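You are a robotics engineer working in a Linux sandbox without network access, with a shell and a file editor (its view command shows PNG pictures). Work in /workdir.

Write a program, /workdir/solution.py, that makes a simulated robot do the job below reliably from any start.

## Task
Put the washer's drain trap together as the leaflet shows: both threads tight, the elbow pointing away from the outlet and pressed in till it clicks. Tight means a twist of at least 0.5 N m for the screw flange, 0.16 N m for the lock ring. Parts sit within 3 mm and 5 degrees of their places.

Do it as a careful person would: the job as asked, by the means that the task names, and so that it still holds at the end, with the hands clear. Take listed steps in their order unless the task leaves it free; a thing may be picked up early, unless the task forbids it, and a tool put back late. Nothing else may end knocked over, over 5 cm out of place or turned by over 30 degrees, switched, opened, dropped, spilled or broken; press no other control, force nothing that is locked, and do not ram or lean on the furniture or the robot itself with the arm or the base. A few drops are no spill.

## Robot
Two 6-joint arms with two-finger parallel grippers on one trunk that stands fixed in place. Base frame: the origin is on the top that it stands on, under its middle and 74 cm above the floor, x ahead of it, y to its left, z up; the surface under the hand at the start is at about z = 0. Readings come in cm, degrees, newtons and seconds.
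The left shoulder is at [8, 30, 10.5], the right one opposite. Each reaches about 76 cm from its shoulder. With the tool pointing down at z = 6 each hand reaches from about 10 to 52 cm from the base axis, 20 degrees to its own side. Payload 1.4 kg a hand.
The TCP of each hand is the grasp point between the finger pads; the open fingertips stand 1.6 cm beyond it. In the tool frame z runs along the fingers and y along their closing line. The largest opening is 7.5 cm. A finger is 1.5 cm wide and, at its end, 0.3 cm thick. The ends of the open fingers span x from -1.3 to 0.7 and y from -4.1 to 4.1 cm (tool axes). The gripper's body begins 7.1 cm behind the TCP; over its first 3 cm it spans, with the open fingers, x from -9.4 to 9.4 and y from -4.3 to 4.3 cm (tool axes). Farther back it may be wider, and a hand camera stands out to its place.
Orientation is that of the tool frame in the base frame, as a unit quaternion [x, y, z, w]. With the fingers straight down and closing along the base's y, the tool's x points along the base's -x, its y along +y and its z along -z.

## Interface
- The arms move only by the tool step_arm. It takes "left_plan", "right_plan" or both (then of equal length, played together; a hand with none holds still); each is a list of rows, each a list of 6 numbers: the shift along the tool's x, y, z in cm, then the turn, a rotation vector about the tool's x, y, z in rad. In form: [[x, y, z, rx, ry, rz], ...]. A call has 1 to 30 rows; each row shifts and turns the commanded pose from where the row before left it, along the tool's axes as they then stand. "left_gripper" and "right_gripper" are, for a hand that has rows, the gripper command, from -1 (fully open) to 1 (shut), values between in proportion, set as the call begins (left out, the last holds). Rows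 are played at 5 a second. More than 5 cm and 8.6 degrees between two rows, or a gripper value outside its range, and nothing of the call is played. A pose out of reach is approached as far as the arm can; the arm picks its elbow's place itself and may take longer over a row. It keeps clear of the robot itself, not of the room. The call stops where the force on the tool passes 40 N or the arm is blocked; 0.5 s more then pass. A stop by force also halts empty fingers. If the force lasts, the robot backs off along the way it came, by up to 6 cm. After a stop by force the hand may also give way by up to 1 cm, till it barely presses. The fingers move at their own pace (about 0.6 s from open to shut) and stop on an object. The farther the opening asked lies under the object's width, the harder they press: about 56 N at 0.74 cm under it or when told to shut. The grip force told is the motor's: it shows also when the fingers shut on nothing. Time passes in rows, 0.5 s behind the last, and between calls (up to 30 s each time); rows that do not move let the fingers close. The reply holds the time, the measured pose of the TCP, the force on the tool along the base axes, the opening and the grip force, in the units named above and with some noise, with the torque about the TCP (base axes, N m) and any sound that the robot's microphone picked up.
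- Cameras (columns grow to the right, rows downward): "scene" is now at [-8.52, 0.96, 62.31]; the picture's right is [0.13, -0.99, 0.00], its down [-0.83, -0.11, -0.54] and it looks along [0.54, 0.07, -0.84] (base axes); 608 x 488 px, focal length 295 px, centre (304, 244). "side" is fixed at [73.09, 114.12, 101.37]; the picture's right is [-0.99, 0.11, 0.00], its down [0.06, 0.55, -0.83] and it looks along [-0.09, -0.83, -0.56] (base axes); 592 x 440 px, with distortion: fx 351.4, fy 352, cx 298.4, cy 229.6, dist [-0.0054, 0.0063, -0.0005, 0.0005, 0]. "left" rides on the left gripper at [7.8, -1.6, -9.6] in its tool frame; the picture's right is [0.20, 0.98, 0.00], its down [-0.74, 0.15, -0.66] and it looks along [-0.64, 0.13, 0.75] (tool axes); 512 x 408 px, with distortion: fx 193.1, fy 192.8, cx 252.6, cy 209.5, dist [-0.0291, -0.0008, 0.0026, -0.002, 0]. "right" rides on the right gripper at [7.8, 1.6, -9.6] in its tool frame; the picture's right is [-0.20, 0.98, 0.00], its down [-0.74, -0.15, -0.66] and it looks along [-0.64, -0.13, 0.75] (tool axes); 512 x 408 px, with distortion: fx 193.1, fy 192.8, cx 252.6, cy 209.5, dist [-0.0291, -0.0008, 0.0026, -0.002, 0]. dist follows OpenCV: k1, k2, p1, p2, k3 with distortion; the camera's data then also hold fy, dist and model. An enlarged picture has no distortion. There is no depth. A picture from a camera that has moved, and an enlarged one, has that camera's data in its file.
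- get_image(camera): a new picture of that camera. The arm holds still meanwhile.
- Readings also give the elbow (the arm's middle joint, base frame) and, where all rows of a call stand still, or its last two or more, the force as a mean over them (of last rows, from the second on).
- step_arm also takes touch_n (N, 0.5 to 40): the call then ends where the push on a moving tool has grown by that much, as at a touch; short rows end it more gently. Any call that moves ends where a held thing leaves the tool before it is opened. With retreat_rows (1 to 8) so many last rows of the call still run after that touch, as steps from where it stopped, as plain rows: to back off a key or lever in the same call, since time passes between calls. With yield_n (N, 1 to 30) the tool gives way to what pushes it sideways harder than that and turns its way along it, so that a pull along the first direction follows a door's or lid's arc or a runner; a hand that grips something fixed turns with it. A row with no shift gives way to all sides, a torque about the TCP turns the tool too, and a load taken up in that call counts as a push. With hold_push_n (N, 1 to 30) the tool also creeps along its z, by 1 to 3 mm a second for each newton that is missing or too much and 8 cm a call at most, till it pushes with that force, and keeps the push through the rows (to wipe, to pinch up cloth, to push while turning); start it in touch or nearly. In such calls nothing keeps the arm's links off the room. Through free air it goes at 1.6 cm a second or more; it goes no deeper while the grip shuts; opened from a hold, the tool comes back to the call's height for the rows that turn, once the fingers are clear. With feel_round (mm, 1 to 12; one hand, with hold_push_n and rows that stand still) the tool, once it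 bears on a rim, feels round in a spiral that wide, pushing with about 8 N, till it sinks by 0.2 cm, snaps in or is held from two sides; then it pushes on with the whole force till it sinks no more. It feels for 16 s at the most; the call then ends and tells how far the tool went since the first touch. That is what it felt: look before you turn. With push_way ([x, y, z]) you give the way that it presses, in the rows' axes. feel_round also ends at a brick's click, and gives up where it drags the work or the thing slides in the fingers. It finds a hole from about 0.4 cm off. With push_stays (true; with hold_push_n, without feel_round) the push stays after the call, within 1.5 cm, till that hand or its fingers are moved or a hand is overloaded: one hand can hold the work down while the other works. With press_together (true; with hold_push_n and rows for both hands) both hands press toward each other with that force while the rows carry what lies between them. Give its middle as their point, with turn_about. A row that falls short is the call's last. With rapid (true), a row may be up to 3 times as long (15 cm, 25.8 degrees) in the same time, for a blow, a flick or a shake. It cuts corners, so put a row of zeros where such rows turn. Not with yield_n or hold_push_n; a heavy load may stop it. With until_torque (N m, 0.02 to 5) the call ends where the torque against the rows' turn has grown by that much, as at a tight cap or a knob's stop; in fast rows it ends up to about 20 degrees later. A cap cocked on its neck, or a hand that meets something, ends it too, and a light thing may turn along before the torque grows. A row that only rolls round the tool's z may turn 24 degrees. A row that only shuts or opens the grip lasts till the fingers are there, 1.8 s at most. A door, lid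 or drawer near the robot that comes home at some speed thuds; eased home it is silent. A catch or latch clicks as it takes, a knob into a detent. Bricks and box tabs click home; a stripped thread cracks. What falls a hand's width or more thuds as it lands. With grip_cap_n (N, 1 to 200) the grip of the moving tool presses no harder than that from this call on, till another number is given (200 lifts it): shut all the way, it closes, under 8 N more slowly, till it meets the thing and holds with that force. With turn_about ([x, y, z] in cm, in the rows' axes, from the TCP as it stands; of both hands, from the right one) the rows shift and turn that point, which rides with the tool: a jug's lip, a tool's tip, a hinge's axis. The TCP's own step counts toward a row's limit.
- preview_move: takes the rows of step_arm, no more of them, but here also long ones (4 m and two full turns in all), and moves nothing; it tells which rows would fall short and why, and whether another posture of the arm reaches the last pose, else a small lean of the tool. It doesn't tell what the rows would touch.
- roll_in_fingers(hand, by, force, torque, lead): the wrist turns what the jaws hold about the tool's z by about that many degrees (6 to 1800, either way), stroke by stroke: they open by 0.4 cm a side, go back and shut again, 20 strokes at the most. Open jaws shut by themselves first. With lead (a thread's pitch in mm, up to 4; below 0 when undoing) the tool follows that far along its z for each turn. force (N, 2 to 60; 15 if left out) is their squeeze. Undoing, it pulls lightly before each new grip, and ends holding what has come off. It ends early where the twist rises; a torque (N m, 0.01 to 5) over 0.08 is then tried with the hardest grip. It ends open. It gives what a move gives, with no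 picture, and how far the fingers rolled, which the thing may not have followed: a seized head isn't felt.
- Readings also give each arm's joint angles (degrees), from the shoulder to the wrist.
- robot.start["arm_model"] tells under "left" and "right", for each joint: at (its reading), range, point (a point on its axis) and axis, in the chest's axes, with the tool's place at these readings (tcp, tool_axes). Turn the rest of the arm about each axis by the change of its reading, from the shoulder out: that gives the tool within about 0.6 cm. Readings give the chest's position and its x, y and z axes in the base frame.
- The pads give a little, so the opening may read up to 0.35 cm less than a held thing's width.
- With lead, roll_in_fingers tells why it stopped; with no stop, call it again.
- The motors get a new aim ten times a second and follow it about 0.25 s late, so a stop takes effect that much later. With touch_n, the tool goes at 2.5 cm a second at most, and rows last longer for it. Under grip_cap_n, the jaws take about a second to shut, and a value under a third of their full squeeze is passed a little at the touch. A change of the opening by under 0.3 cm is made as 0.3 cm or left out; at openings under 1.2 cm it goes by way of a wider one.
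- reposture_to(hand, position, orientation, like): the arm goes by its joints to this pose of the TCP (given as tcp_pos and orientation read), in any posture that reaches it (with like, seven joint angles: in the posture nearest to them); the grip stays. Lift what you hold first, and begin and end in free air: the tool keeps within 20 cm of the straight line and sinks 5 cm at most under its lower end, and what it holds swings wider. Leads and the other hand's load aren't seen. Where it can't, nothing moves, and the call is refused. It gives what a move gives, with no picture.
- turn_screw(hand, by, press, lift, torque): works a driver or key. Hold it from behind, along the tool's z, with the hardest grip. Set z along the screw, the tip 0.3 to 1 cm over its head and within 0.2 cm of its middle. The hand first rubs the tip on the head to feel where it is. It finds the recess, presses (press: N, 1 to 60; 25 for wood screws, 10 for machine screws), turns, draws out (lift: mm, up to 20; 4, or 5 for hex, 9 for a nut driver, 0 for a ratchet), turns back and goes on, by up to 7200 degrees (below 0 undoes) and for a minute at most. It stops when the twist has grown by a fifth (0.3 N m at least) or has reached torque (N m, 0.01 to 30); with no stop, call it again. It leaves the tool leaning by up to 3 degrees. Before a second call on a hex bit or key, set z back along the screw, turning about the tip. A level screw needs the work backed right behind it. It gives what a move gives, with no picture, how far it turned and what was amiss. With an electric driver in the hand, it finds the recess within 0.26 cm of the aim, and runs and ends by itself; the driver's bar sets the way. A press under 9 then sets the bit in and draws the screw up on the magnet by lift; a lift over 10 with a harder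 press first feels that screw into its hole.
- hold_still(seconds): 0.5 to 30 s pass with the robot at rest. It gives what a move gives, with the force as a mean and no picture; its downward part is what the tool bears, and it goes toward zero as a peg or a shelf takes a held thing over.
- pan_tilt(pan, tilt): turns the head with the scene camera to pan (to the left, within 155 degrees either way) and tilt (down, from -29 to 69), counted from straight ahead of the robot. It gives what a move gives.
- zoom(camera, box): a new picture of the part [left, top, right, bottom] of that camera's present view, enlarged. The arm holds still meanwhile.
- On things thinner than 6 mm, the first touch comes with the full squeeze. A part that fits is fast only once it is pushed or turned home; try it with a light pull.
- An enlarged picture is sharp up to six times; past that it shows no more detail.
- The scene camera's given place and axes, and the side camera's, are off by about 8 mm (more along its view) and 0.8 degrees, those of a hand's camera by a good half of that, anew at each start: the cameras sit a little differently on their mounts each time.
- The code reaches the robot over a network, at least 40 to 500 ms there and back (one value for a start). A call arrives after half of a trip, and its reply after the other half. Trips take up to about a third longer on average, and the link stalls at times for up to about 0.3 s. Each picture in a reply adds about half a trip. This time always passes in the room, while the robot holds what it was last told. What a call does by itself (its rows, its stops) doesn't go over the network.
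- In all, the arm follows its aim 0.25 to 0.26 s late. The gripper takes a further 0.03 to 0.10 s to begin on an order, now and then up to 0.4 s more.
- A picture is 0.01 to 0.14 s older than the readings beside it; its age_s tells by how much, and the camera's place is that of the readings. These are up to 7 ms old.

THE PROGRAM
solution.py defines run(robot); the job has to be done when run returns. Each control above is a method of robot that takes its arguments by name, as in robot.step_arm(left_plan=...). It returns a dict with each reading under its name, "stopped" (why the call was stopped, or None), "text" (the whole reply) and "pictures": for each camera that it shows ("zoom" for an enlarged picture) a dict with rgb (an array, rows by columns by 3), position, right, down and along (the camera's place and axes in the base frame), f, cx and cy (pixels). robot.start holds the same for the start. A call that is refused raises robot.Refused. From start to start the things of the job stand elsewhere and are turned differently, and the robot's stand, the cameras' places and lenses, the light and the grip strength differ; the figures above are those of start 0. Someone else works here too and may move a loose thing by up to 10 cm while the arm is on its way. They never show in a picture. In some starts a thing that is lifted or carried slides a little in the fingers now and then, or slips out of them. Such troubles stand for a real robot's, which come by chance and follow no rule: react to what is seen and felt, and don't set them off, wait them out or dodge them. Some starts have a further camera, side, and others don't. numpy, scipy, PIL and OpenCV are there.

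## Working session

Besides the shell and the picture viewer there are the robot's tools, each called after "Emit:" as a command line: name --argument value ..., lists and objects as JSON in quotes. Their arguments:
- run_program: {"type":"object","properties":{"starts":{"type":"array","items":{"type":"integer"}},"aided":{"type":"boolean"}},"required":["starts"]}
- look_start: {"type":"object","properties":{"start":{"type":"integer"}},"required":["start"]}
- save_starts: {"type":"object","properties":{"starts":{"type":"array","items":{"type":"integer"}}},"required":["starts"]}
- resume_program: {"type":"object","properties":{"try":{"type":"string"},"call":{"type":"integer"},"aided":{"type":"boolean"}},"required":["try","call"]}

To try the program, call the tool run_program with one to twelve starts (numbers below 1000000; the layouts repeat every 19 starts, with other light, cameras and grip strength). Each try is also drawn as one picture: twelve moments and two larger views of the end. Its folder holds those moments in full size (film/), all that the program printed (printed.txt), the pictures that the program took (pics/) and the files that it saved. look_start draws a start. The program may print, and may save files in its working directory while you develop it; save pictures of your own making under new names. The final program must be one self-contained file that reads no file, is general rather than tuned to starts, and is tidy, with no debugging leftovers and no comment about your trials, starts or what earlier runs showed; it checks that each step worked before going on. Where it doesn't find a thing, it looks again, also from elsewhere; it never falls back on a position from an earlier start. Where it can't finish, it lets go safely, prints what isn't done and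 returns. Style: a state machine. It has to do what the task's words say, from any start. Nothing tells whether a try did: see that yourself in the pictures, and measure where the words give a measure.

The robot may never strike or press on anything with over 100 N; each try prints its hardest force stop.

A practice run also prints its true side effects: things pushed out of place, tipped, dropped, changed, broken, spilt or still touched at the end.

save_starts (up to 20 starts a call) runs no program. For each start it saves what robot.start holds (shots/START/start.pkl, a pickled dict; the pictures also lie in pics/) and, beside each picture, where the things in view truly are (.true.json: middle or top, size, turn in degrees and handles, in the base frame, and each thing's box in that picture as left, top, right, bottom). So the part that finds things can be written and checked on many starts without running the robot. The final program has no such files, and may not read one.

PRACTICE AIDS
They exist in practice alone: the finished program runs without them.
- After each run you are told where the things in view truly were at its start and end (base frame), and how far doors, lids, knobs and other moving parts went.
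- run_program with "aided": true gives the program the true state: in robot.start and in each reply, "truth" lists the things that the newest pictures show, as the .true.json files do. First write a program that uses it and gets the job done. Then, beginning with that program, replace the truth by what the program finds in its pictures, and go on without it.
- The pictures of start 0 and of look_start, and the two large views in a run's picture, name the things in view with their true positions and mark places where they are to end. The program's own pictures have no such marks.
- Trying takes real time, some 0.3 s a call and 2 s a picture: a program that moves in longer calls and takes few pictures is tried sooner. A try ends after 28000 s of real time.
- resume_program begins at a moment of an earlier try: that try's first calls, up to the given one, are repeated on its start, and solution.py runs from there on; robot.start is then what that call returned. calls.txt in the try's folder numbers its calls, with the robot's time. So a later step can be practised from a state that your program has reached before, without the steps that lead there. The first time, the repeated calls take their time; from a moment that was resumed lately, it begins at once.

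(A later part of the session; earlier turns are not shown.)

```bash
cd /workdir; wc -l lib/*.py; ls; ls runs | tail -30
```

```text
   118 lib/a_geom.py
   192 lib/b_solids.py
   231 lib/c_vision.py
   154 lib/d_things.py
   326 lib/e_arm.py
   363 lib/f_scene.py
   356 lib/g_hands.py
   418 lib/h_job.py
  2158 total
__pycache__
build.py
dev.py
dev_solution.py
droptest.py
harness.py
lib
mont.py
pics
plot.py
rec.py
runs
sh.sh
shots
show.sh
solution.py
src
start0
tmp
039_start27
039_start28
039_start31
039_start32
039_start34
039_start47
040_start22
040_start23
040_start24
040_start27
040_start29
040_start30
040_start31
040_start32
040_start34
040_start35
040_start36
040_start47
041_start1
041_start10
041_start11
041_start14
041_start15
041_start2
041_start3
041_start4
041_start5
041_start7
041_start8
041_start9
```

```bash
cd /workdir; cat lib/f_scene.py
```

```text
from e_arm import *


# ------------------------------------------------------------------------------------------------------------- scene

POLE = Shape(post(1, 0, 4., 75), post(0, 0, 7.5, 6))
PEDESTAL = Shape(post(0, 0, 5.5, 14), block((-5, 5), (-11, 11), (0, 1)))
POT_ALONE = Shape(*POT, tint='grey')
POT_TOP = np.array([0, 0, 10.])
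TALLEST = 11.       # no loose thing on the table is higher
BOARD_CHROMA = np.array([.33, -.38])
# Spots on an arm's side of the table, with the elevation to look from, round by round.
LOOKOUTS = [[(-18, 10, 70), (-2, 21, 70), (-15, 25, 65)], [(-22, 0, 55), (0, 12, 45), (-6, 30, 50)],
            [(-26, 14, 60), (8, 0, 75), (-12, 36, 60), (6, 30, 70)]]
LOOSE_SLACK, ANCHORED_SLACK = spread(.15, .4 * DEG), spread(.025, .15 * DEG)


def ground(points):
    """Height of the table, the board, the pot's stand or the gasket's rails under points."""
    x, y = points[..., 0], points[..., 1]
    on_board = (x > BOARD_X[0]) & (x < BOARD_X[1]) & (np.abs(y) < BOARD_Y[1])
    on_stand = (np.abs(x) < 7.4) & (np.abs(y) < 8.4)
    on_rail = (np.abs(x - RAILS[0]) < 6.5) & (np.abs(np.abs(y - RAILS[1]) - 3.55) < .8)
    return np.select([on_stand, on_rail, on_board], [2.9, RAILS[2], BOARD_TOP])


def rested(shape, R, place):
    """The pose of a shape that is turned by R and set down with its middle over a place."""
    T = pose(R, np.r_[place[:2], 0] - R @ shape.centre)
    skin = apply(T, shape.skin)
    return shift(z=(ground(skin) - skin[:, 2]).max()) @ T


def grounded(view, shape, T):
    """A pose moved along the line of sight until the shape rests on the ground."""
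    eye, middle = view.camera[:3, 3], apply(T, shape.centre)
    for _ in range(2):
        height = apply(rested(shape, T[:3, :3], middle), shape.centre)[2]
        middle = eye + (middle - eye) * (height - eye[2]) / (middle[2] - eye[2])
    return rested(shape, T[:3, :3], middle)


def patches(views, shape, turns, places, count):
    """The places at which the views agree best on a patch of the shape's colour, size and outline."""
    skin = shape.skin[np.linspace(0, len(shape.skin) - 1, 37).astype(int)] - shape.centre
    skin *= np.maximum(1 - .3 * (not shape.plain) / norm(skin), 0)[:, None]
    bodies = [places[:, None] + skin @ R.T for R in turns]
    bodies = [body + Z * (ground(body) - body[..., 2]).max(1)[:, None, None] for body in bodies]
    shown, scores = np.array([view.shows(places + Z * 2) for view in views]), np.zeros((len(turns), len(places)))
    for view, inside in zip(views, shown):
        like = cv2.GaussianBlur(view.likeness(shape.tint), (0, 0), 1.5)
        round_it = turn(2, midpoints(14) * 2 * np.pi)[:, :, 0] @ view.camera[:3, :3].T * (shape.radius + .6)
        for score, body in zip(scores, bodies if inside.any() else []):
            inner, outer = [sample(like, view.project(points)).mean(1)
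                            for points in (body[inside], body[inside].mean(1)[:, None] + round_it)]
            score[inside] += inner - .7 * outer
    colour, best = scores.max(0) / (shown.sum(0) + .3), []
    while len(best) < 12 and colour.max() > .03:
        k = colour.argmax()
        poses = [rested(shape, turns[j], places[k]) for j in np.argsort(-scores[:, k])[:2]]
        showing = list(compress(views, shown[:, k]))
        edges = max(sum(max(slide(view, shape, T, 1.5, .25)[0], 0) for view in showing) for T in poses)
        best.append((edges / (len(showing) + .3) + .7 * colour[k], k))
        colour = np.where(norm(places - places[k]) < min(shape.radius + 1, 4), 0, colour)
    return [places[k] for _, k in sorted(best, reverse=True)[:count]]


def pose_at(view, part, place):
    """The best match of a part near a place, whichever way it lies."""
    fits, doubt = [], spread([.7, .7, .4], 7 * DEG)
    for rest in part.rests:
        slid = [slide(view, part, rested(part, R, place), 3., .2) for R in part.turns(rest, np.pi / 8, (0, 18))]
        guesses = [grounded(view, part, T) for _, T in sorted(slid, key=lambda each: -each[0])[:8]]
        fits.append(locate([view], part, guesses, doubt, 1., .1, 3))
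    found = best_of(fits)
    end_for_end = found.pose @ pose(turn(0, np.pi), 2 * part.centre)
    return best_of([found, fit([view], part, end_for_end, doubt)])


def grid(xs, ys, step):
    return np.stack(np.meshgrid(np.arange(*xs, step), np.arange(*ys, step), [0.]), -1).reshape(-1, 3)


class Scene:
    """Both arms, and what is known of the things round them."""

    def __init__(self, robot):
        self.robot, self.random = robot, np.random.default_rng(0)
        self.arms = [Arm(robot, 'left'), Arm(robot, 'right')]
        self.poses, self.built = {}, []     # of the parts that no hand holds, by shape; the parts that are in place
        self.keep_above = TALLEST           # dropped once the parts are found
        self.sightings = []                 # of the station

    @property
    def station_known(self):
        return bool(self.sightings)

    def other(self, arm):
        return self.arms[arm is self.arms[0]]

    # -- keeping clear

    def things(self, but=()):
        fixed = [(PEDESTAL, pose(arm.stand[:3, :3], arm.base * [1, 1, 0])) for arm in self.arms]
        fixed += [(POLE, self.arms[0].stand)] + [(STATION, np.eye(4))] * self.station_known
        return fixed + [(shape, T) for shape, T in self.poses.items() if shape not in but]

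    def gaps(self, points, but=()):
        """Distances from points to the table, to the things on it and to the leaflet's side of the board."""
        flat = points.reshape(-1, 3)
        gap = flat[:, 2] - self.keep_above
        if self.station_known:
            gap = np.minimum(gap, .95 * (BOARD_X[1] + 2 + .3 * flat[:, 2] - flat[:, 0]))
        for shape, T in self.things(but):
            near = norm(flat - apply(T, shape.centre)) < shape.radius + np.minimum(gap, 8)
            gap[near] = np.minimum(gap[near], shape.gap(apply(inv(T), flat[near])))
        return gap.reshape(points.shape[:-1])

    def gap_to_other(self, arm, centres, radii):
        """The least gap between each set of an arm's balls and the other arm."""
        others, other_radii = self.other(arm).balls(self.other(arm).q)
        own, big = (radii > 1) | (radii < .16), other_radii > .35
        return (norm(centres[..., own, None, :] - others[big]) - other_radii[big] - radii[own, None]).min((-2, -1))

    def clearance(self, arm, q, width=None, but=(), with_load=True, with_other=True):
        """The least gap that the arm leaves to anything, for each row of joint angles."""
        centres, radii = arm.balls(q, width)
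        gap = (self.gaps(centres[:, :-5], but) - radii[:-5]).min(1)
        hand = norm(centres[:, :-12, None] - centres[:, None, -5:]) - radii[:-12, None] - radii[-5:]
        gap = np.minimum(gap, hand.min((1, 2)))
        if with_other:
            gap = np.minimum(gap, self.gap_to_other(arm, centres, radii) - 2)
        if arm.load and with_load:
            gap = np.minimum(gap, self.gaps(apply(arm.tool_at(q) @ arm.hold, arm.load.skin[::3]), but).min(1))
        return gap

    def route(self, arm, goal, room=2.):
        """Joint waypoints to a goal that keep clear of everything, or None."""
        ends = np.array([arm.q, goal])
        tight = self.clearance(arm, ends) - .25
        places = arm.tool_at(ends)[:, :3, 3]
        for attempt in range(250):
            size = min(attempt / 60, 1.5)
            shares = [[], [.5], [.1, .9], [.15], [.85]][attempt and 1 + attempt % 4]
            vias = [arm.q + t * (goal - arm.q) + size * (self.random.normal(0, .2, 6) - [0, .35, .15, 0, 0, 0])
                    for t in shares]
            way = np.array([arm.q, *vias, goal])
            if len(vias) and arm.chain.margin(way[1:-1]).min() < 3 * DEG:
                continue
            path = np.concatenate([np.linspace(a, b, int(norm((b - a) * [1, 1, 1, .5, .4, .3]) / .05) + 2)
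                                   for a, b in zip(way, way[1:])])
            away = norm(arm.tool_at(path)[:, None, :3, 3] - places)
            if arm.chain.margin(path).min() < min(arm.chain.margin(ends).min() - 1 * DEG, 0):
                continue
            if (self.clearance(arm, path) > np.minimum(room, (tight + .25 * away).min(1))).all():
                return way[1:]
        return None

    def travel(self, arm, goal):
        way = self.route(arm, goal)
        if way is None:
            self.make_room(arm)
            way = self.route(arm, goal)
        if way is None:
            raise Trouble('no free way for the %s arm' % arm.side)
        self.take(arm, way)

    def take(self, arm, way):
        for q in way:
            arm.resync()
            arm.swing(q, 2. if arm.load else 3.2)

    def park(self, arm):
        """Draws an arm back to its own side. False if there is no free way."""
        goal = np.array([20 * np.sign(arm.chain.base[1]), -35, 82, 88, 0, 0]) * DEG
        way = self.route(arm, goal) if np.abs(goal - arm.q).max() > 3 * DEG else []
        self.take(arm, [] if way is None else way)
        return way is not None

    def make_room(self, arm):
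        """Has the other arm draw back; this one first gives way to it if need be."""
        if not self.park(self.other(arm)) and self.park(arm):
            self.park(self.other(arm))

    # -- looking

    def blockers(self, arm=None):
        hands = [(hand_shape(each.width), each.tool) for each in self.arms]
        loads = [(each.load, each.tool @ each.hold) for each in self.arms if each.load]
        return hands + loads + self.things()

    def snap(self, arm, point, radius):
        """An enlarged picture of a ball, from where the arm stands."""
        local, lens = apply(inv(arm.tool @ arm.mount), point), arm.lens
        if local[2] < 2:
            raise Trouble('the %s camera looks elsewhere' % arm.side)
        size = np.array(lens['rgb'].shape[1::-1]) - 1.
        stretch = norm(local) / local[2]
        half = np.minimum(max(lens['f'] * radius / local[2] * stretch ** .5, 36) * np.array([1.25, 1]), size / 2)
        middle = np.clip(local[:2] / local[2] * lens['f'] + [lens['cx'], lens['cy']], half, size - half)
        picture = self.robot.zoom(camera=arm.side, box=np.r_[middle - half, middle + half].round(1).tolist())
        picture = picture['pictures']['zoom']
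        arm.note(camera_pose(picture) @ inv(arm.given_mount))
        return View(picture, arm.tool @ arm.mount, LOOSE_SLACK, self.blockers(), arm.cast)

    def aim(self, arm, point, distance, elevation, azimuth=None, roll=None, radius=3., of=(), room=3.):
        """Moves an arm to where its camera sees a ball from about that distance and direction. False if it can't."""
        count, normal = 4000, self.random.normal
        R = (turn(2, heading_of(point - arm.base) + normal(0, .5, count)) @ turn(1, normal(2.8, .55, count))
             @ turn(0, normal(0, .4, count)) @ turn(2, normal(0, .9, count)) @ arm.mount[:3, :3])
        top = -.12 - radius / distance
        sight = unit(np.c_[normal(0, .15, count), top - np.abs(normal(0, .15, count)), np.ones(count)])
        away, reach = -(R @ sight[..., None])[..., 0], distance * self.random.uniform(.85, 1.5, count)
        eyes = point + reach[:, None] * away
        q = arm.joints_for(pose(R, eyes) @ inv(arm.mount))
        cost = np.abs(np.arcsin(away[:, 2]) - elevation) / (8 * DEG) + np.abs(reach / distance - 1) * 8
        cost += .5 * norm(q - arm.q) + 3 * norm(sight[:, :2]) + (0 if roll is None else 4 * np.abs(q[:, 5] - roll))
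        if azimuth is not None:
            cost += np.abs(wrap(heading_of(away) - azimuth)) * np.cos(elevation) / (12 * DEG)
        order = np.argsort(cost)
        order = order[arm.chain.margin(q[order]) > 5 * DEG]
        others = [(shape, inv(T)) for shape, T in self.things() if shape not in of]
        others.append((hand_shape(self.other(arm).width), inv(self.other(arm).tool)))
        probes, tries = point + .4 * radius * np.r_[np.eye(3), -np.eye(3)[:2]], 0
        for batch in np.array_split(order, len(order) // 40 + 1) if len(order) else []:
            for k in batch[self.clearance(arm, q[batch]) > room]:
                if all(shape.hits(apply(back, eyes[k]), apply(back, probes)).min() > .93 for shape, back in others):
                    way, tries = self.route(arm, q[k]), tries + 1
                    if way is not None or tries == 4:
                        self.take(arm, [] if way is None else way)
                        return way is not None
        return False

    # -- calibration

    def find_mount(self, arm):
        """Finds how the camera sits on the hand from pictures of the fingers."""
        views, hands = [], []
        for opening in (2., WIDEST):
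            arm.open(opening)
            view = self.snap(arm, apply(arm.tool, -1.2 * Z), 5.2)
            view.camera, view.slack, view.blockers = arm.given_mount, spread(.01, .05 * DEG), []
            views.append(view)
            hands.append(hand_shape(arm.width))
        eye, sight = arm.given_mount[:3, 3], unit(arm.given_mount[:3, 3])
        starts = []
        for depth in np.arange(-1.2, 1.3, .3):
            slid = [slide(view, hand, pose(p=depth * sight), 1.3, .06) for view, hand in zip(views, hands)]
            starts.append((sum(score for score, _ in slid), [T for _, T in slid]))
        starts.sort(key=lambda each: -each[0])
        fits = [fit(views, hands, np.eye(4), spread(.5, .8 * DEG), each, .1, np.zeros(3)) for _, each in starts[:3]]
        found = max(fits, key=lambda each: each.score)
        if found.score > .45:
            arm.mount = inv(found.pose) @ arm.given_mount

    def see_station(self, arm, view, guesses, rough):
        """Finds the station in a view and keeps what that tells of the arm. False if it isn't found."""
        view.blockers = view.blockers[:2]
        doubt, reach = (spread(1.2, 4 * DEG), 6) if rough else (spread(.5, 1.2 * DEG), 3)
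        found = locate([view], STATION, guesses, doubt, reach, .3, 6 if rough else 2, POT_TOP)
        if found.score < .55 or found.share < .25:
            return False
        view.camera = inv(found.pose) @ view.camera
        lever = np.eye(6)
        lever[:3, 3:] = np.cross(POT_TOP - apply(view.camera @ inv(arm.mount), arm.chain.wrist), np.eye(3))
        back = np.kron(np.eye(2), found.pose[:3, :3].T)
        doubt = back @ inv(found.information) @ back.T + lever @ spread(.08, .3 * DEG) @ lever.T
        self.sightings.append((arm, arm.q, arm.trail, view.camera, inv(np.linalg.cholesky(doubt))))
        board = grid((-14, 11), (-28, 29), 1.) + Z * BOARD_TOP
        board = board[(np.abs(board[:, :2]) > [9, 10]).any(1) & view.shows(board)]
        if len(board) > 150:
            arm.cast = np.median(sample(view.chroma(), view.project(board)[None])[0], 0) - BOARD_CHROMA
        self.calibrate()
        return True

    def calibrate(self):
        """Fits the robot's stand and both arms' errors to all sightings of the station."""
        def misses(x):
            terms = [x[3:]]
            for each, errors in zip(self.arms, x[3:].reshape(2, -1)):
                each.stand, each.errors = inv(pose(turn(2, x[2]), (x[0], x[1], 0))), errors * ERRORS
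                own = [sighting[1:] for sighting in self.sightings if sighting[0] is each]
                if own:
                    q, trail, cameras, whiten = map(np.array, zip(*own))
                    miss = (whiten @ twist_to(each.tool_at(q, trail) @ each.mount, cameras, POT_TOP)[..., None])[..., 0]
                    terms.append((miss / (1 + (miss ** 2).sum(1, keepdims=True) / 25) ** .25).ravel())
            return np.concatenate(terms)

        arm, q, _, camera, _ = self.sightings[0]
        station = arm.chain.tool(q) @ arm.mount @ inv(camera)
        first = np.r_[station[:2, 3], heading_of(station[:3, 0]), np.zeros(2 * len(ERRORS))]
        misses(least_squares(misses, first, method='lm', max_nfev=400).x)

    def find_station(self, arm):
        """Looks for the pot in front of the robot, from several places if need be."""
        for y, elevation in ((0, 55), (10, 40), (-10, 40), (0, 70)):
            if self.aim(arm, np.array([35., y, 5]), 38, elevation * DEG, radius=12, room=5):
                view = self.snap(arm, np.array([35., y, 5]), 24)
                turns = turn(2, np.arange(4) * np.pi / 2)
                for place in patches([view], POT_ALONE, turns, grid((15, 55), (-30, 30), 1.5), 4):
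                    guesses = [pose(turn(2, a), place + z * unit(view.camera[:3, 3] - place))
                               for a in np.arange(48) * np.pi / 24 for z in (-2.5, 0, 2.5)]
                    if self.see_station(arm, self.snap(arm, place + POT_TOP / 2, 15), guesses, True):
                        return

    def learn(self, arm):
        """Sights the station from varied postures until the arm's errors are known."""
        side, seen = np.sign(arm.chain.base[1]), 0
        plan = [(30, 50, 0), (24, 30, 50), (24, 65, -50), (32, 25, -35), (22, 45, 20), (30, 65, 70), (24, 25, -70),
                (26, 40, 0), (28, 55, 35), (28, 35, -20)]
        for distance, elevation, roll in plan:
            if seen < 7 and self.aim(arm, POT_TOP / 2, distance, elevation * DEG, roll=side * roll * DEG, radius=9,
                                     of=[STATION], room=4 if seen < 2 else 2):
                view = self.snap(arm, POT_TOP / 2, 15)
                seen += self.see_station(arm, view, [np.eye(4)], seen < 3)
        if seen < 4:
            raise Trouble('the %s camera does not make out the pot' % arm.side)

    # -- finding parts

    def survey(self, wanted):
        """Finds parts on the table, looking from more places while one is missing."""
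        self.keep_above = TALLEST
        for spots in LOOKOUTS:
            views = []
            for arm in self.arms:
                self.make_room(arm)
                for x, y, elevation in spots:
                    spot = np.array([x, y * np.sign(arm.chain.base[1]), 0.])
                    if self.aim(arm, spot, 33, elevation * DEG, radius=8, of=[STATION] + PARTS):
                        views.append(self.snap(arm, spot, 25))
            for part in sorted(wanted, key=lambda part: (part is CUP, part is ELBOW, part is FLANGE)):
                if views and part not in self.poses:
                    self.search(part, views)
            if all(part in self.poses for part in wanted):
                break
        self.keep_above = 0.

    def search(self, part, views):
        """Looks closely at the places where wide views suggest a part, until it is found."""
        places = grid((-36, BOARD_X[1] + 1.5), (-46, 46), 1.1)
        ahead = apply(inv(self.arms[0].stand), places)[:, 0] > -2
        places = places[ahead & (self.gaps_to_things(places + Z * np.maximum(ground(places) + 1.5, 3.5)[:, None]) > 1)]
        turns = [R for rest in part.rests for R in part.turns(rest, np.pi / 3)]
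        for place in patches(views, part, turns, places, 3):
            found = self.inspect(part, place)
            if found:
                self.poses[part] = found.pose
                return

    def inspect(self, part, place):
        """The match of a part near a place in a close look, or None."""
        middle = place + Z * (ground(place) + 2)
        for arm in sorted(self.arms, key=lambda each: abs(norm(place - each.base) - 28)):
            if self.aim(arm, middle, 24, 58 * DEG, radius=part.radius, of=[part]):
                found = pose_at(self.snap(arm, middle, part.radius + 3.5), part, place)
                on_table = apply(found.pose, part.centre)[0] < BOARD_X[1] + 2.5
                return found if found.score > part.match and found.share > .5 and on_table else None
        return None

    def gaps_to_things(self, points):
        gaps = [shape.gap(apply(inv(T), points.reshape(-1, 3))) for shape, T in self.things()]
        return np.min(gaps, 0).reshape(points.shape[:-1])
```

```bash
cd /workdir; cat lib/g_hands.py
```

```text
from f_scene import *


# ---------------------------------------------------------------------------------------------------------- handling

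YAWS = np.arange(-180, 180, 10) * DEG
SPARE = 1.6         # by how much the open fingers clear a part
PRESS = 30.         # N that the elbow's catch may ask for
DETOUR = 6.         # the cost of a grasp that only serves to set a part down elsewhere


class Missing(Trouble):
    """A part is not where it was believed to be."""


@dataclass
class Grasp:
    arm: Arm
    grip: Grip
    tool: np.ndarray        # in the part's frame

    @property
    def opening(self):
        return min(self.grip.width + SPARE, WIDEST)

    def over(self, T, height):
        """The tool's pose for a part at T, drawn back as nearly upward as the fingers' plane allows."""
        tool = T @ self.tool
        return pose(p=np.multiply.outer(height, unit(Z - tool[:3, 1] * tool[2, 1]))) @ tool

    def is_like(self, other, T):
        """Whether it is much the same, for a part at T, as another grasp that is given in the station's frame."""
        twist = twist_to(T @ self.tool, other.tool, other.tool[:3, 3])
        return self.arm is other.arm and norm(twist[:3]) < 3 and norm(twist[3:]) < 20 * DEG

    def can_press(self, q):
        leads = self.arm.leads(q, self.grip.centre, PRESS)
        return self.grip is ELBOW.grips[0] and self.arm.chain.margin(q + leads) > 1 * DEG


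def cramp(arm, tools):
    """A cost for tool poses that grows toward the joints' ends; infinite beyond them."""
    q = arm.joints_for(tools)
    margin = arm.chain.margin(q)
    return np.where(margin > 3 * DEG, np.maximum(15 * DEG - margin, 0) / (6 * DEG) + .3 * np.abs(q[..., 5]), np.inf)


def yaw_costs(part, yaws):
    return np.abs(wrap(yaws - AWAY)) * (part is ELBOW)


def off_course(T):
    """The turn that would point the elbow away from the outlet."""
    return wrap(AWAY - heading_of(T[:3, 0]))


def keep_heading(part, T, like):
    """The pose of a round part, turned about its axis to be nearest to another pose."""
    if part is ELBOW:
        return T
    R = T[:3, :3].T @ like[:3, :3]
    return T @ spin(np.arctan2(R[1, 0] - R[0, 1], R[0, 0] + R[1, 1]))


class Hands(Scene):
    """Plans grasps, takes parts up and measures them."""

    def __init__(self, robot):
        super().__init__(robot)
        self.arm = self.arms[0]     # the one at work
        self.tried = []             # grasps, in the station's frame

    # -- planning

    def yaw_for(self, grasp, part, hold):
        """The best heading for building in a part that is held like that, or None."""
        arm, heights = grasp.arm, np.array([[part.release], [part.entry + 2]])
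        tools = shift(z=heights) @ spin(YAWS) @ inv(hold)
        costs = cramp(arm, tools).max(0) + yaw_costs(part, YAWS)
        for k in np.argsort(costs)[:min(12, np.isfinite(costs).sum()) * grasp.grip.builds]:
            gaps = self.clearance(arm, arm.joints_for(tools[:, k]), grasp.grip.width + .3, [part], False, False)
            if (gaps > [0, 1]).all():
                return YAWS[k]
        return None

    def options(self, part, T):
        """The grasps of a part at a pose that the arms reach, with their costs, cheapest first."""
        options = []
        for arm, grip in product(self.arms, part.grips):
            tools = T @ grip.tools
            costs = grip.costs + np.maximum(cramp(arm, tools), cramp(arm, shift(z=4.) @ tools))
            costs += max(norm(T[:3, 3] - arm.base) - 35, 0) / 20
            costs += 4 * np.abs(tools[:, 2, 1]) + np.where(tools[:, 2, 2] < -.35, 1 + tools[:, 2, 2], np.inf)
            usable = np.flatnonzero(np.isfinite(costs))
            places = shift(z=part.entry + 2) @ spin(YAWS[::2, None]) @ grip.tools[usable]
            building = (cramp(arm, places) + yaw_costs(part, YAWS[::2, None])).min(0, initial=DETOUR)
            costs = costs[usable] + building * grip.builds
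            options += [(cost, Grasp(arm, grip, grip.tools[k])) for cost, k in zip(costs, usable)]
        return sorted(options, key=itemgetter(0))

    def grasps(self, part, T):
        """Yields grasps that differ and have room, best first. Those like one that has failed come later."""
        rated, given = [], []
        for cost, grasp in self.options(part, T) + [(np.inf, None)]:
            while rated and rated[0][0] < cost:
                best = rated.pop(0)[1]
                if not any(best.is_like(other, T) for other in given):
                    given.append(replace(best, tool=T @ best.tool))
                    yield best
            room = self.room_for(grasp, part, T) if grasp else 0.
            if room > .1:
                cost += 1.5 * max(1.2 - room, 0) + self.crowding(grasp, T)
                cost += 2 * sum(grasp.is_like(other, T) for other in self.tried)
                cost += DETOUR * (self.yaw_for(grasp, part, inv(grasp.tool)) is None)
                insort(rated, (cost, grasp), key=itemgetter(0))

    def crowding(self, grasp, T):
        """A cost for a hand that comes near an arm's base, which the robot is shy of."""
        centres, radii = grasp.arm.balls(grasp.arm.joints_for(T @ grasp.tool), grasp.opening)
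        return max(9 - min((norm((centres - arm.base)[:, :2]) - radii)[:-12].min() for arm in self.arms), 0)

    def room_for(self, grasp, part, T):
        """The gap that a hand leaves to other things while it comes down on a part."""
        q = grasp.arm.joints_for(grasp.over(T, np.array([0, .7, 1.5, 2.5, 4])))
        if grasp.arm.chain.margin(q).min() < 1 * DEG:
            return -1.
        centres, radii = grasp.arm.balls(q, grasp.opening)
        if (part.gap(apply(inv(T), centres.reshape(-1, 3))).reshape(len(q), -1) - radii).min() < .05:
            return -1.
        return self.clearance(grasp.arm, q[::2], grasp.opening, [part], False, False).min()

    def sweep(self, arm, part, height):
        """The pitch that allows the widest stroke round a threaded part on the trap, and that stroke's headings."""
        headings, best = heading_of(-arm.base) + np.arange(90, -91, -3) * DEG, (0., [])
        for pitch in np.array([22, 27, 17, 32, 38, 45]) * DEG:
            q = arm.joints_for(shift(z=height) @ part.grips[0].tool(headings, pitch))
            free = arm.chain.margin(q) > 5 * DEG
            if len(best[1]) > 30 and pitch > 35 * DEG or not free.any():
                continue
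            free[free] = self.clearance(arm, q[free], WIDEST, [part]) > .4
            for run in np.split(np.arange(len(free)), np.flatnonzero(~free)):
                if free[run].sum() > len(best[1]) + 3:
                    best = pitch, headings[run[free[run]]]
        if not len(best[1]):
            raise Trouble('the %s arm cannot turn the %s' % (arm.side, part.name))
        return best

    def stroke(self, T):
        """A grasp of the elbow on the trap, and the angles through which it can turn it toward its heading."""
        grip, need, options = ELBOW.grips[0], off_course(T), []
        for arm, total in product(self.arms, (need, need - np.copysign(2 * np.pi, need))):
            angles = np.linspace(0, total, int(abs(total) / (3 * DEG)) + 2)
            tools = spin(angles[:, None]) @ T @ grip.tools
            costs = np.maximum.accumulate(np.maximum(cramp(arm, tools), cramp(arm, shift(z=2.) @ tools)))
            for k, count in enumerate(np.isfinite(costs).sum(0)):
                if count > 1:
                    grasp, end = Grasp(arm, grip, grip.tools[k]), arm.joints_for(tools[count - 1, k])
                    last = count == len(angles) and grasp.can_press(end)
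                    effort = arm.leads(end, grip.centre, PRESS) ** 2 @ STIFFNESS if last else 12
                    cost = 10 * abs(total - angles[count - 1]) + abs(total) + effort + .3 * costs[count - 1, k]
                    options.append((cost + .1 * grip.costs[k], grasp, angles[:count]))
        for _, grasp, angles in sorted(options, key=itemgetter(0)):
            path = grasp.arm.joints_for(spin(angles[::-3]) @ T @ grasp.tool)
            if min(self.room_for(grasp, ELBOW, T), *self.clearance(grasp.arm, path, 5., [ELBOW], False, False)) > .3:
                return grasp, angles
        raise Trouble('no way to turn the elbow')

    def free_spots(self, part):
        """Points on the table or the board with room for a part, however it lies."""
        places = grid((-26, BOARD_X[1] - 3), (-26, 27), 1.5)
        spokes = np.arange(1, 4)[:, None, None] / 3 * turn(2, midpoints(16) * 2 * np.pi)[:, :, 0]
        discs = places[:, None] + (part.radius + .3) * spokes.reshape(-1, 3)
        clear = self.gaps_to_things(discs + Z * (ground(discs)[..., None] + 1.1)).min(1) > 1
        places[:, 2] = ground(discs).max(1)
        return places[clear & (np.ptp(ground(discs), axis=1) == 0) | (part is GASKET) & (norm(places - RAILS) < 1)]

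    def berth(self, arm):
        """A pose in which to let go of the part in the hand, so that it comes to rest as well as can be."""
        part, count, uniform = arm.load, 12000, self.random.uniform
        places = self.free_spots(part)
        if not len(places):
            raise Trouble('no room to set the %s down' % part.name)
        places = self.random.choice(places, count)
        R = turn(2, uniform(-np.pi, np.pi, count)) @ turn(1, np.pi + uniform(-1.3, 1.3, count)) @ arm.hold[:3, :3]
        places[:, 2] -= (R[:, 2] @ (part.skin - part.centre).T).min(1)
        poses = pose(R, places) @ pose(p=-part.centre)
        tools = poses @ inv(arm.hold)
        costs = np.maximum(cramp(arm, tools), cramp(arm, shift(z=4.) @ tools)) + part.unrest(R)
        costs += norm(places - apply(arm.tool @ arm.hold, part.centre)) / 15
        costs += 2 * (R[..., 2] * unit((places - arm.base) * [1, 1, 0])).sum(1) * (part is not ELBOW)
        costs -= self.gaps_to_things(places * [1, 1, 0] + 8 * Z).clip(0, 7)
        for batch in np.array_split(np.argsort(costs), count // 60):
            batch = batch[np.isfinite(costs[batch])]
            if len(batch):
                free = self.clearance(arm, arm.joints_for(tools[batch]), arm.width + 2, (), False, False) > .3
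                if free.any():
                    return poses[batch[free][0]]
        raise Trouble('no place to set the %s down' % part.name)

    # -- taking

    def see_part(self, views, part, guesses, doubt, reach, broods=1):
        """The pose of a part near the guesses, or None. Less will do for one that the fingers are felt to hold."""
        found = locate(views, part, guesses, doubt, reach, .07, broods)
        if found.score < part.match + .05:
            wider = locate(views, part, guesses, 8 * doubt, reach + .7, .07, broods + 3)
            found = wider if wider.score > found.score + .04 and wider.evidence > found.evidence else found
        held = any(arm.load is part and arm.width > EMPTY for arm in self.arms)
        seen = found.score > (.2 if held else min(.8 * part.match, .27)) and found.share > .15
        return keep_heading(part, found.pose, guesses[0]) if seen else None

    def refresh(self, arm, part):
        """Measures a loose part against the hand that is about to take it."""
        guess = self.poses[part]
        view = self.snap(arm, apply(guess, part.centre), part.radius + 1.5)
        view.slack = ANCHORED_SLACK
        T = self.see_part([view], part, [guess], spread([.3, .3, .15], 3 * DEG), 1.5)
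        if T is None:
            raise Missing('the %s is not where it was' % part.name)
        self.poses[part] = T
        return T

    def drift(self, arm, part):
        """Where the trap, with a part on it, stands by an arm's own reckoning."""
        view = self.anchored(arm, apply(self.poses[part], part.centre), part.radius)
        return arm.tool @ arm.mount @ inv(view.camera)

    def approach(self, part, grasps):
        """Brings a hand over a part, for the first of the grasps that it can get to."""
        for grasp in grasps:
            arm = grasp.arm
            *overs, at = arm.joints_for(grasp.over(self.poses[part], np.array([9., 7, 5.5, 4, -1.5])))
            overs = np.array(overs)
            overs = overs[(arm.chain.margin(overs) > 1 * DEG) & (self.clearance(arm, overs, with_other=False) > .6)]
            if len(overs):
                self.make_room(arm)
                arm.resync()
                arm.open(grasp.opening)
                way = self.route(arm, overs[0])
                if way is not None and self.gap_to_other(arm, *arm.balls(at)) > 1.5 and arm.would_follow([*way, at]):
                    self.arm = arm
                    self.take(arm, way)
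                    return grasp
        raise Trouble('no way to take the %s' % part.name)

    def seize(self, grasp, part, on_trap):
        """Comes down on a part, shuts the fingers on it and checks their width."""
        arm = grasp.arm
        T = self.poses[part] if on_trap else self.refresh(arm, part)
        arm.glide(grasp.over(T, 3.))
        T = self.drift(arm, part) @ T if on_trap else self.refresh(arm, part)
        if self.room_for(grasp, part, self.poses[part]) < 0:
            raise Trouble('no room for the fingers at the %s' % part.name)
        arm.glide(grasp.over(T, 1.6), .7)
        arm.settle(grasp.over(T, 1.6), grasp.grip.centre, .15)
        arm.glide(grasp.over(T, .45), .4)
        arm.settle(grasp.over(T, 0), grasp.grip.centre)
        if norm(arm.tool[:3, 3] - grasp.over(T, 0)[:3, 3]) > .4:
            raise Trouble('the fingers did not get round the %s' % part.name)
        arm.shut(5 if grasp.grip.soft else part.force)
        if not grasp.grip.fits(arm.width):
            raise Trouble('the fingers did not take the %s' % part.name)
        arm.load, arm.hold = part, inv(arm.tool) @ T
        del self.poses[part]

    def lift(self, arm, height=3.5):
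        """Raises the part in the hand by a height, and at least clear of the trap if it is there."""
        T = arm.tool @ arm.hold
        if norm(T[:2, 3]) < 5:
            height = max(height, arm.load.entry + 1.2 - T[2, 3])
        arm.glide(shift(z=height) @ arm.tool, .6)

    def rise(self, arm):
        """Raises an empty hand above the things on the table, by the shoulder alone."""
        q = arm.q - np.outer(np.arange(0, 50, 2) * DEG, np.eye(6)[1])
        free = arm.chain.margin(q[1:]) > min(arm.chain.margin(arm.q), .05) - .01
        self.take(arm, q[1:][free & (arm.tool_at(q)[:-1, 2, 3] < TALLEST + 3)][-1:])

    def release(self, arm, T):
        """Opens the fingers on a part that then lies at T; only a little inside the pot or a bore."""
        tight = arm.width < 2.5 or arm.load is CUP and norm(T[:2, 3]) < 2
        arm.relax()
        arm.open(arm.width + (.8 if tight else SPARE + .2))
        self.poses[arm.load], arm.load = T, None

    def back_off(self, arm, distance=4.):
        """Draws the fingers off whatever is between them, within their own plane and as nearly upward as can be."""
        ways = turn(1, np.arange(-100, 101, 10) * DEG) @ -Z @ arm.tool[:3, :3].T
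        q = arm.joints_for(pose(p=ways[:, None] * np.linspace(.25, 1, 4)[:, None] * distance) @ arm.tool)
        free = arm.chain.margin(q).min(1) > 0
        if not free.any():
            raise Trouble('the %s arm cannot draw back' % arm.side)
        gaps = self.clearance(arm, q[free].reshape(-1, 6)).reshape(-1, 4)
        merit = 2 * np.minimum(gaps.min(1), .2) + .3 * np.minimum(gaps[:, -1], 2) + 2 * ways[free, 2]
        arm.glide(pose(p=ways[free][merit.argmax()] * distance) @ arm.tool, .7)

    def feel(self, arm, widely=False):
        """Finds how the part sits in the fingers."""
        part, guess = arm.load, arm.tool @ arm.hold
        view = self.snap(arm, apply(guess, part.centre), part.radius + 1 + widely)
        view.slack = ANCHORED_SLACK
        doubt = spread(.25, np.array([3, 8, 3]) * DEG, arm.tool[:3, :3]) * (1 + 5 * widely)
        T = self.see_part([view], part, [guess], doubt, 1. + widely, 2 + 3 * widely)
        if T is None or arm.width < EMPTY:
            raise Missing('the %s is not in the fingers' % part.name)
        arm.hold = inv(arm.tool) @ T

    # -- measuring at the trap

    def anchored(self, arm, point, radius):
        """A view of the trap whose camera pose is set right by the trap's own edges."""
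        low = np.array([0, 0, 7.])
        view = self.snap(arm, (point + low) / 2, max(7.5, norm(point - low) / 2 + radius))
        trap = Shape(STATION, *[Placed(part, self.poses[part]) for part in self.built])
        riding = [(shape, T) for shape, T in view.blockers if shape is not STATION and shape not in self.built]
        view.blockers, view.slack = riding, spread(.01, .05 * DEG)
        doubt = spread(.3, 1 * DEG)
        found = locate([view], trap, [np.eye(4)], doubt, 1., .08, 0, point)
        if found.score < .4:
            view.blockers, view.slack = self.blockers(), doubt
            return view
        view.camera = inv(found.pose) @ view.camera
        view.slack = inv(found.information + inv(doubt)) + ANCHORED_SLACK
        view.blockers = self.blockers()
        k = self.arms.index(arm)
        view.blockers[k] = view.blockers[k][0], inv(found.pose) @ view.blockers[k][1]
        return view

    def measure(self, part, guesses, doubt, reach=.8, broods=1):
        """The pose of a part at the trap, from both hands' cameras; None if they don't show it there."""
        point = apply(guesses[0], part.centre)
        views = [self.anchored(arm, point, part.radius + reach - .8) for arm in self.arms if self.faces(arm, point)]
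        return self.see_part(views, part, guesses, doubt, reach, broods) if views else None

    def search_trap(self, arm, part):
        """Looks for a part in or on the trap."""
        self.make_room(arm)
        self.aim(arm, part.entry * Z, 24, 60 * DEG, radius=5, of=PARTS + [STATION])
        self.watch(arm, part.entry, 35 * DEG)
        guesses = [shift(z=z) @ spin(yaw) for z in (part.entry, part.release, part.seat)
                   for yaw in (YAWS[::3] if part is ELBOW else [0.])]
        T = self.measure(part, guesses, spread(.6, 10 * DEG), 2.5, 5)
        if T is not None:
            self.poses[part] = T
        return T is not None

    @staticmethod
    def faces(arm, point):
        local = apply(inv(arm.tool @ arm.mount), point)
        return 4 < local[2] < 40 and abs(local[0]) < local[2] and abs(local[1]) < .85 * local[2]

    def watch(self, arm, height, elevation=25 * DEG):
        """Has the other arm look at the trap from the side."""
        watcher, point = self.other(arm), np.array([0, 0, height])
        beside = heading_of((arm.tool @ arm.mount)[:3, 3]) + np.pi / 2 * np.sign(arm.chain.base[1])
        return self.aim(watcher, point, 26, elevation, beside, radius=4, of=PARTS + [STATION], room=2.)
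```

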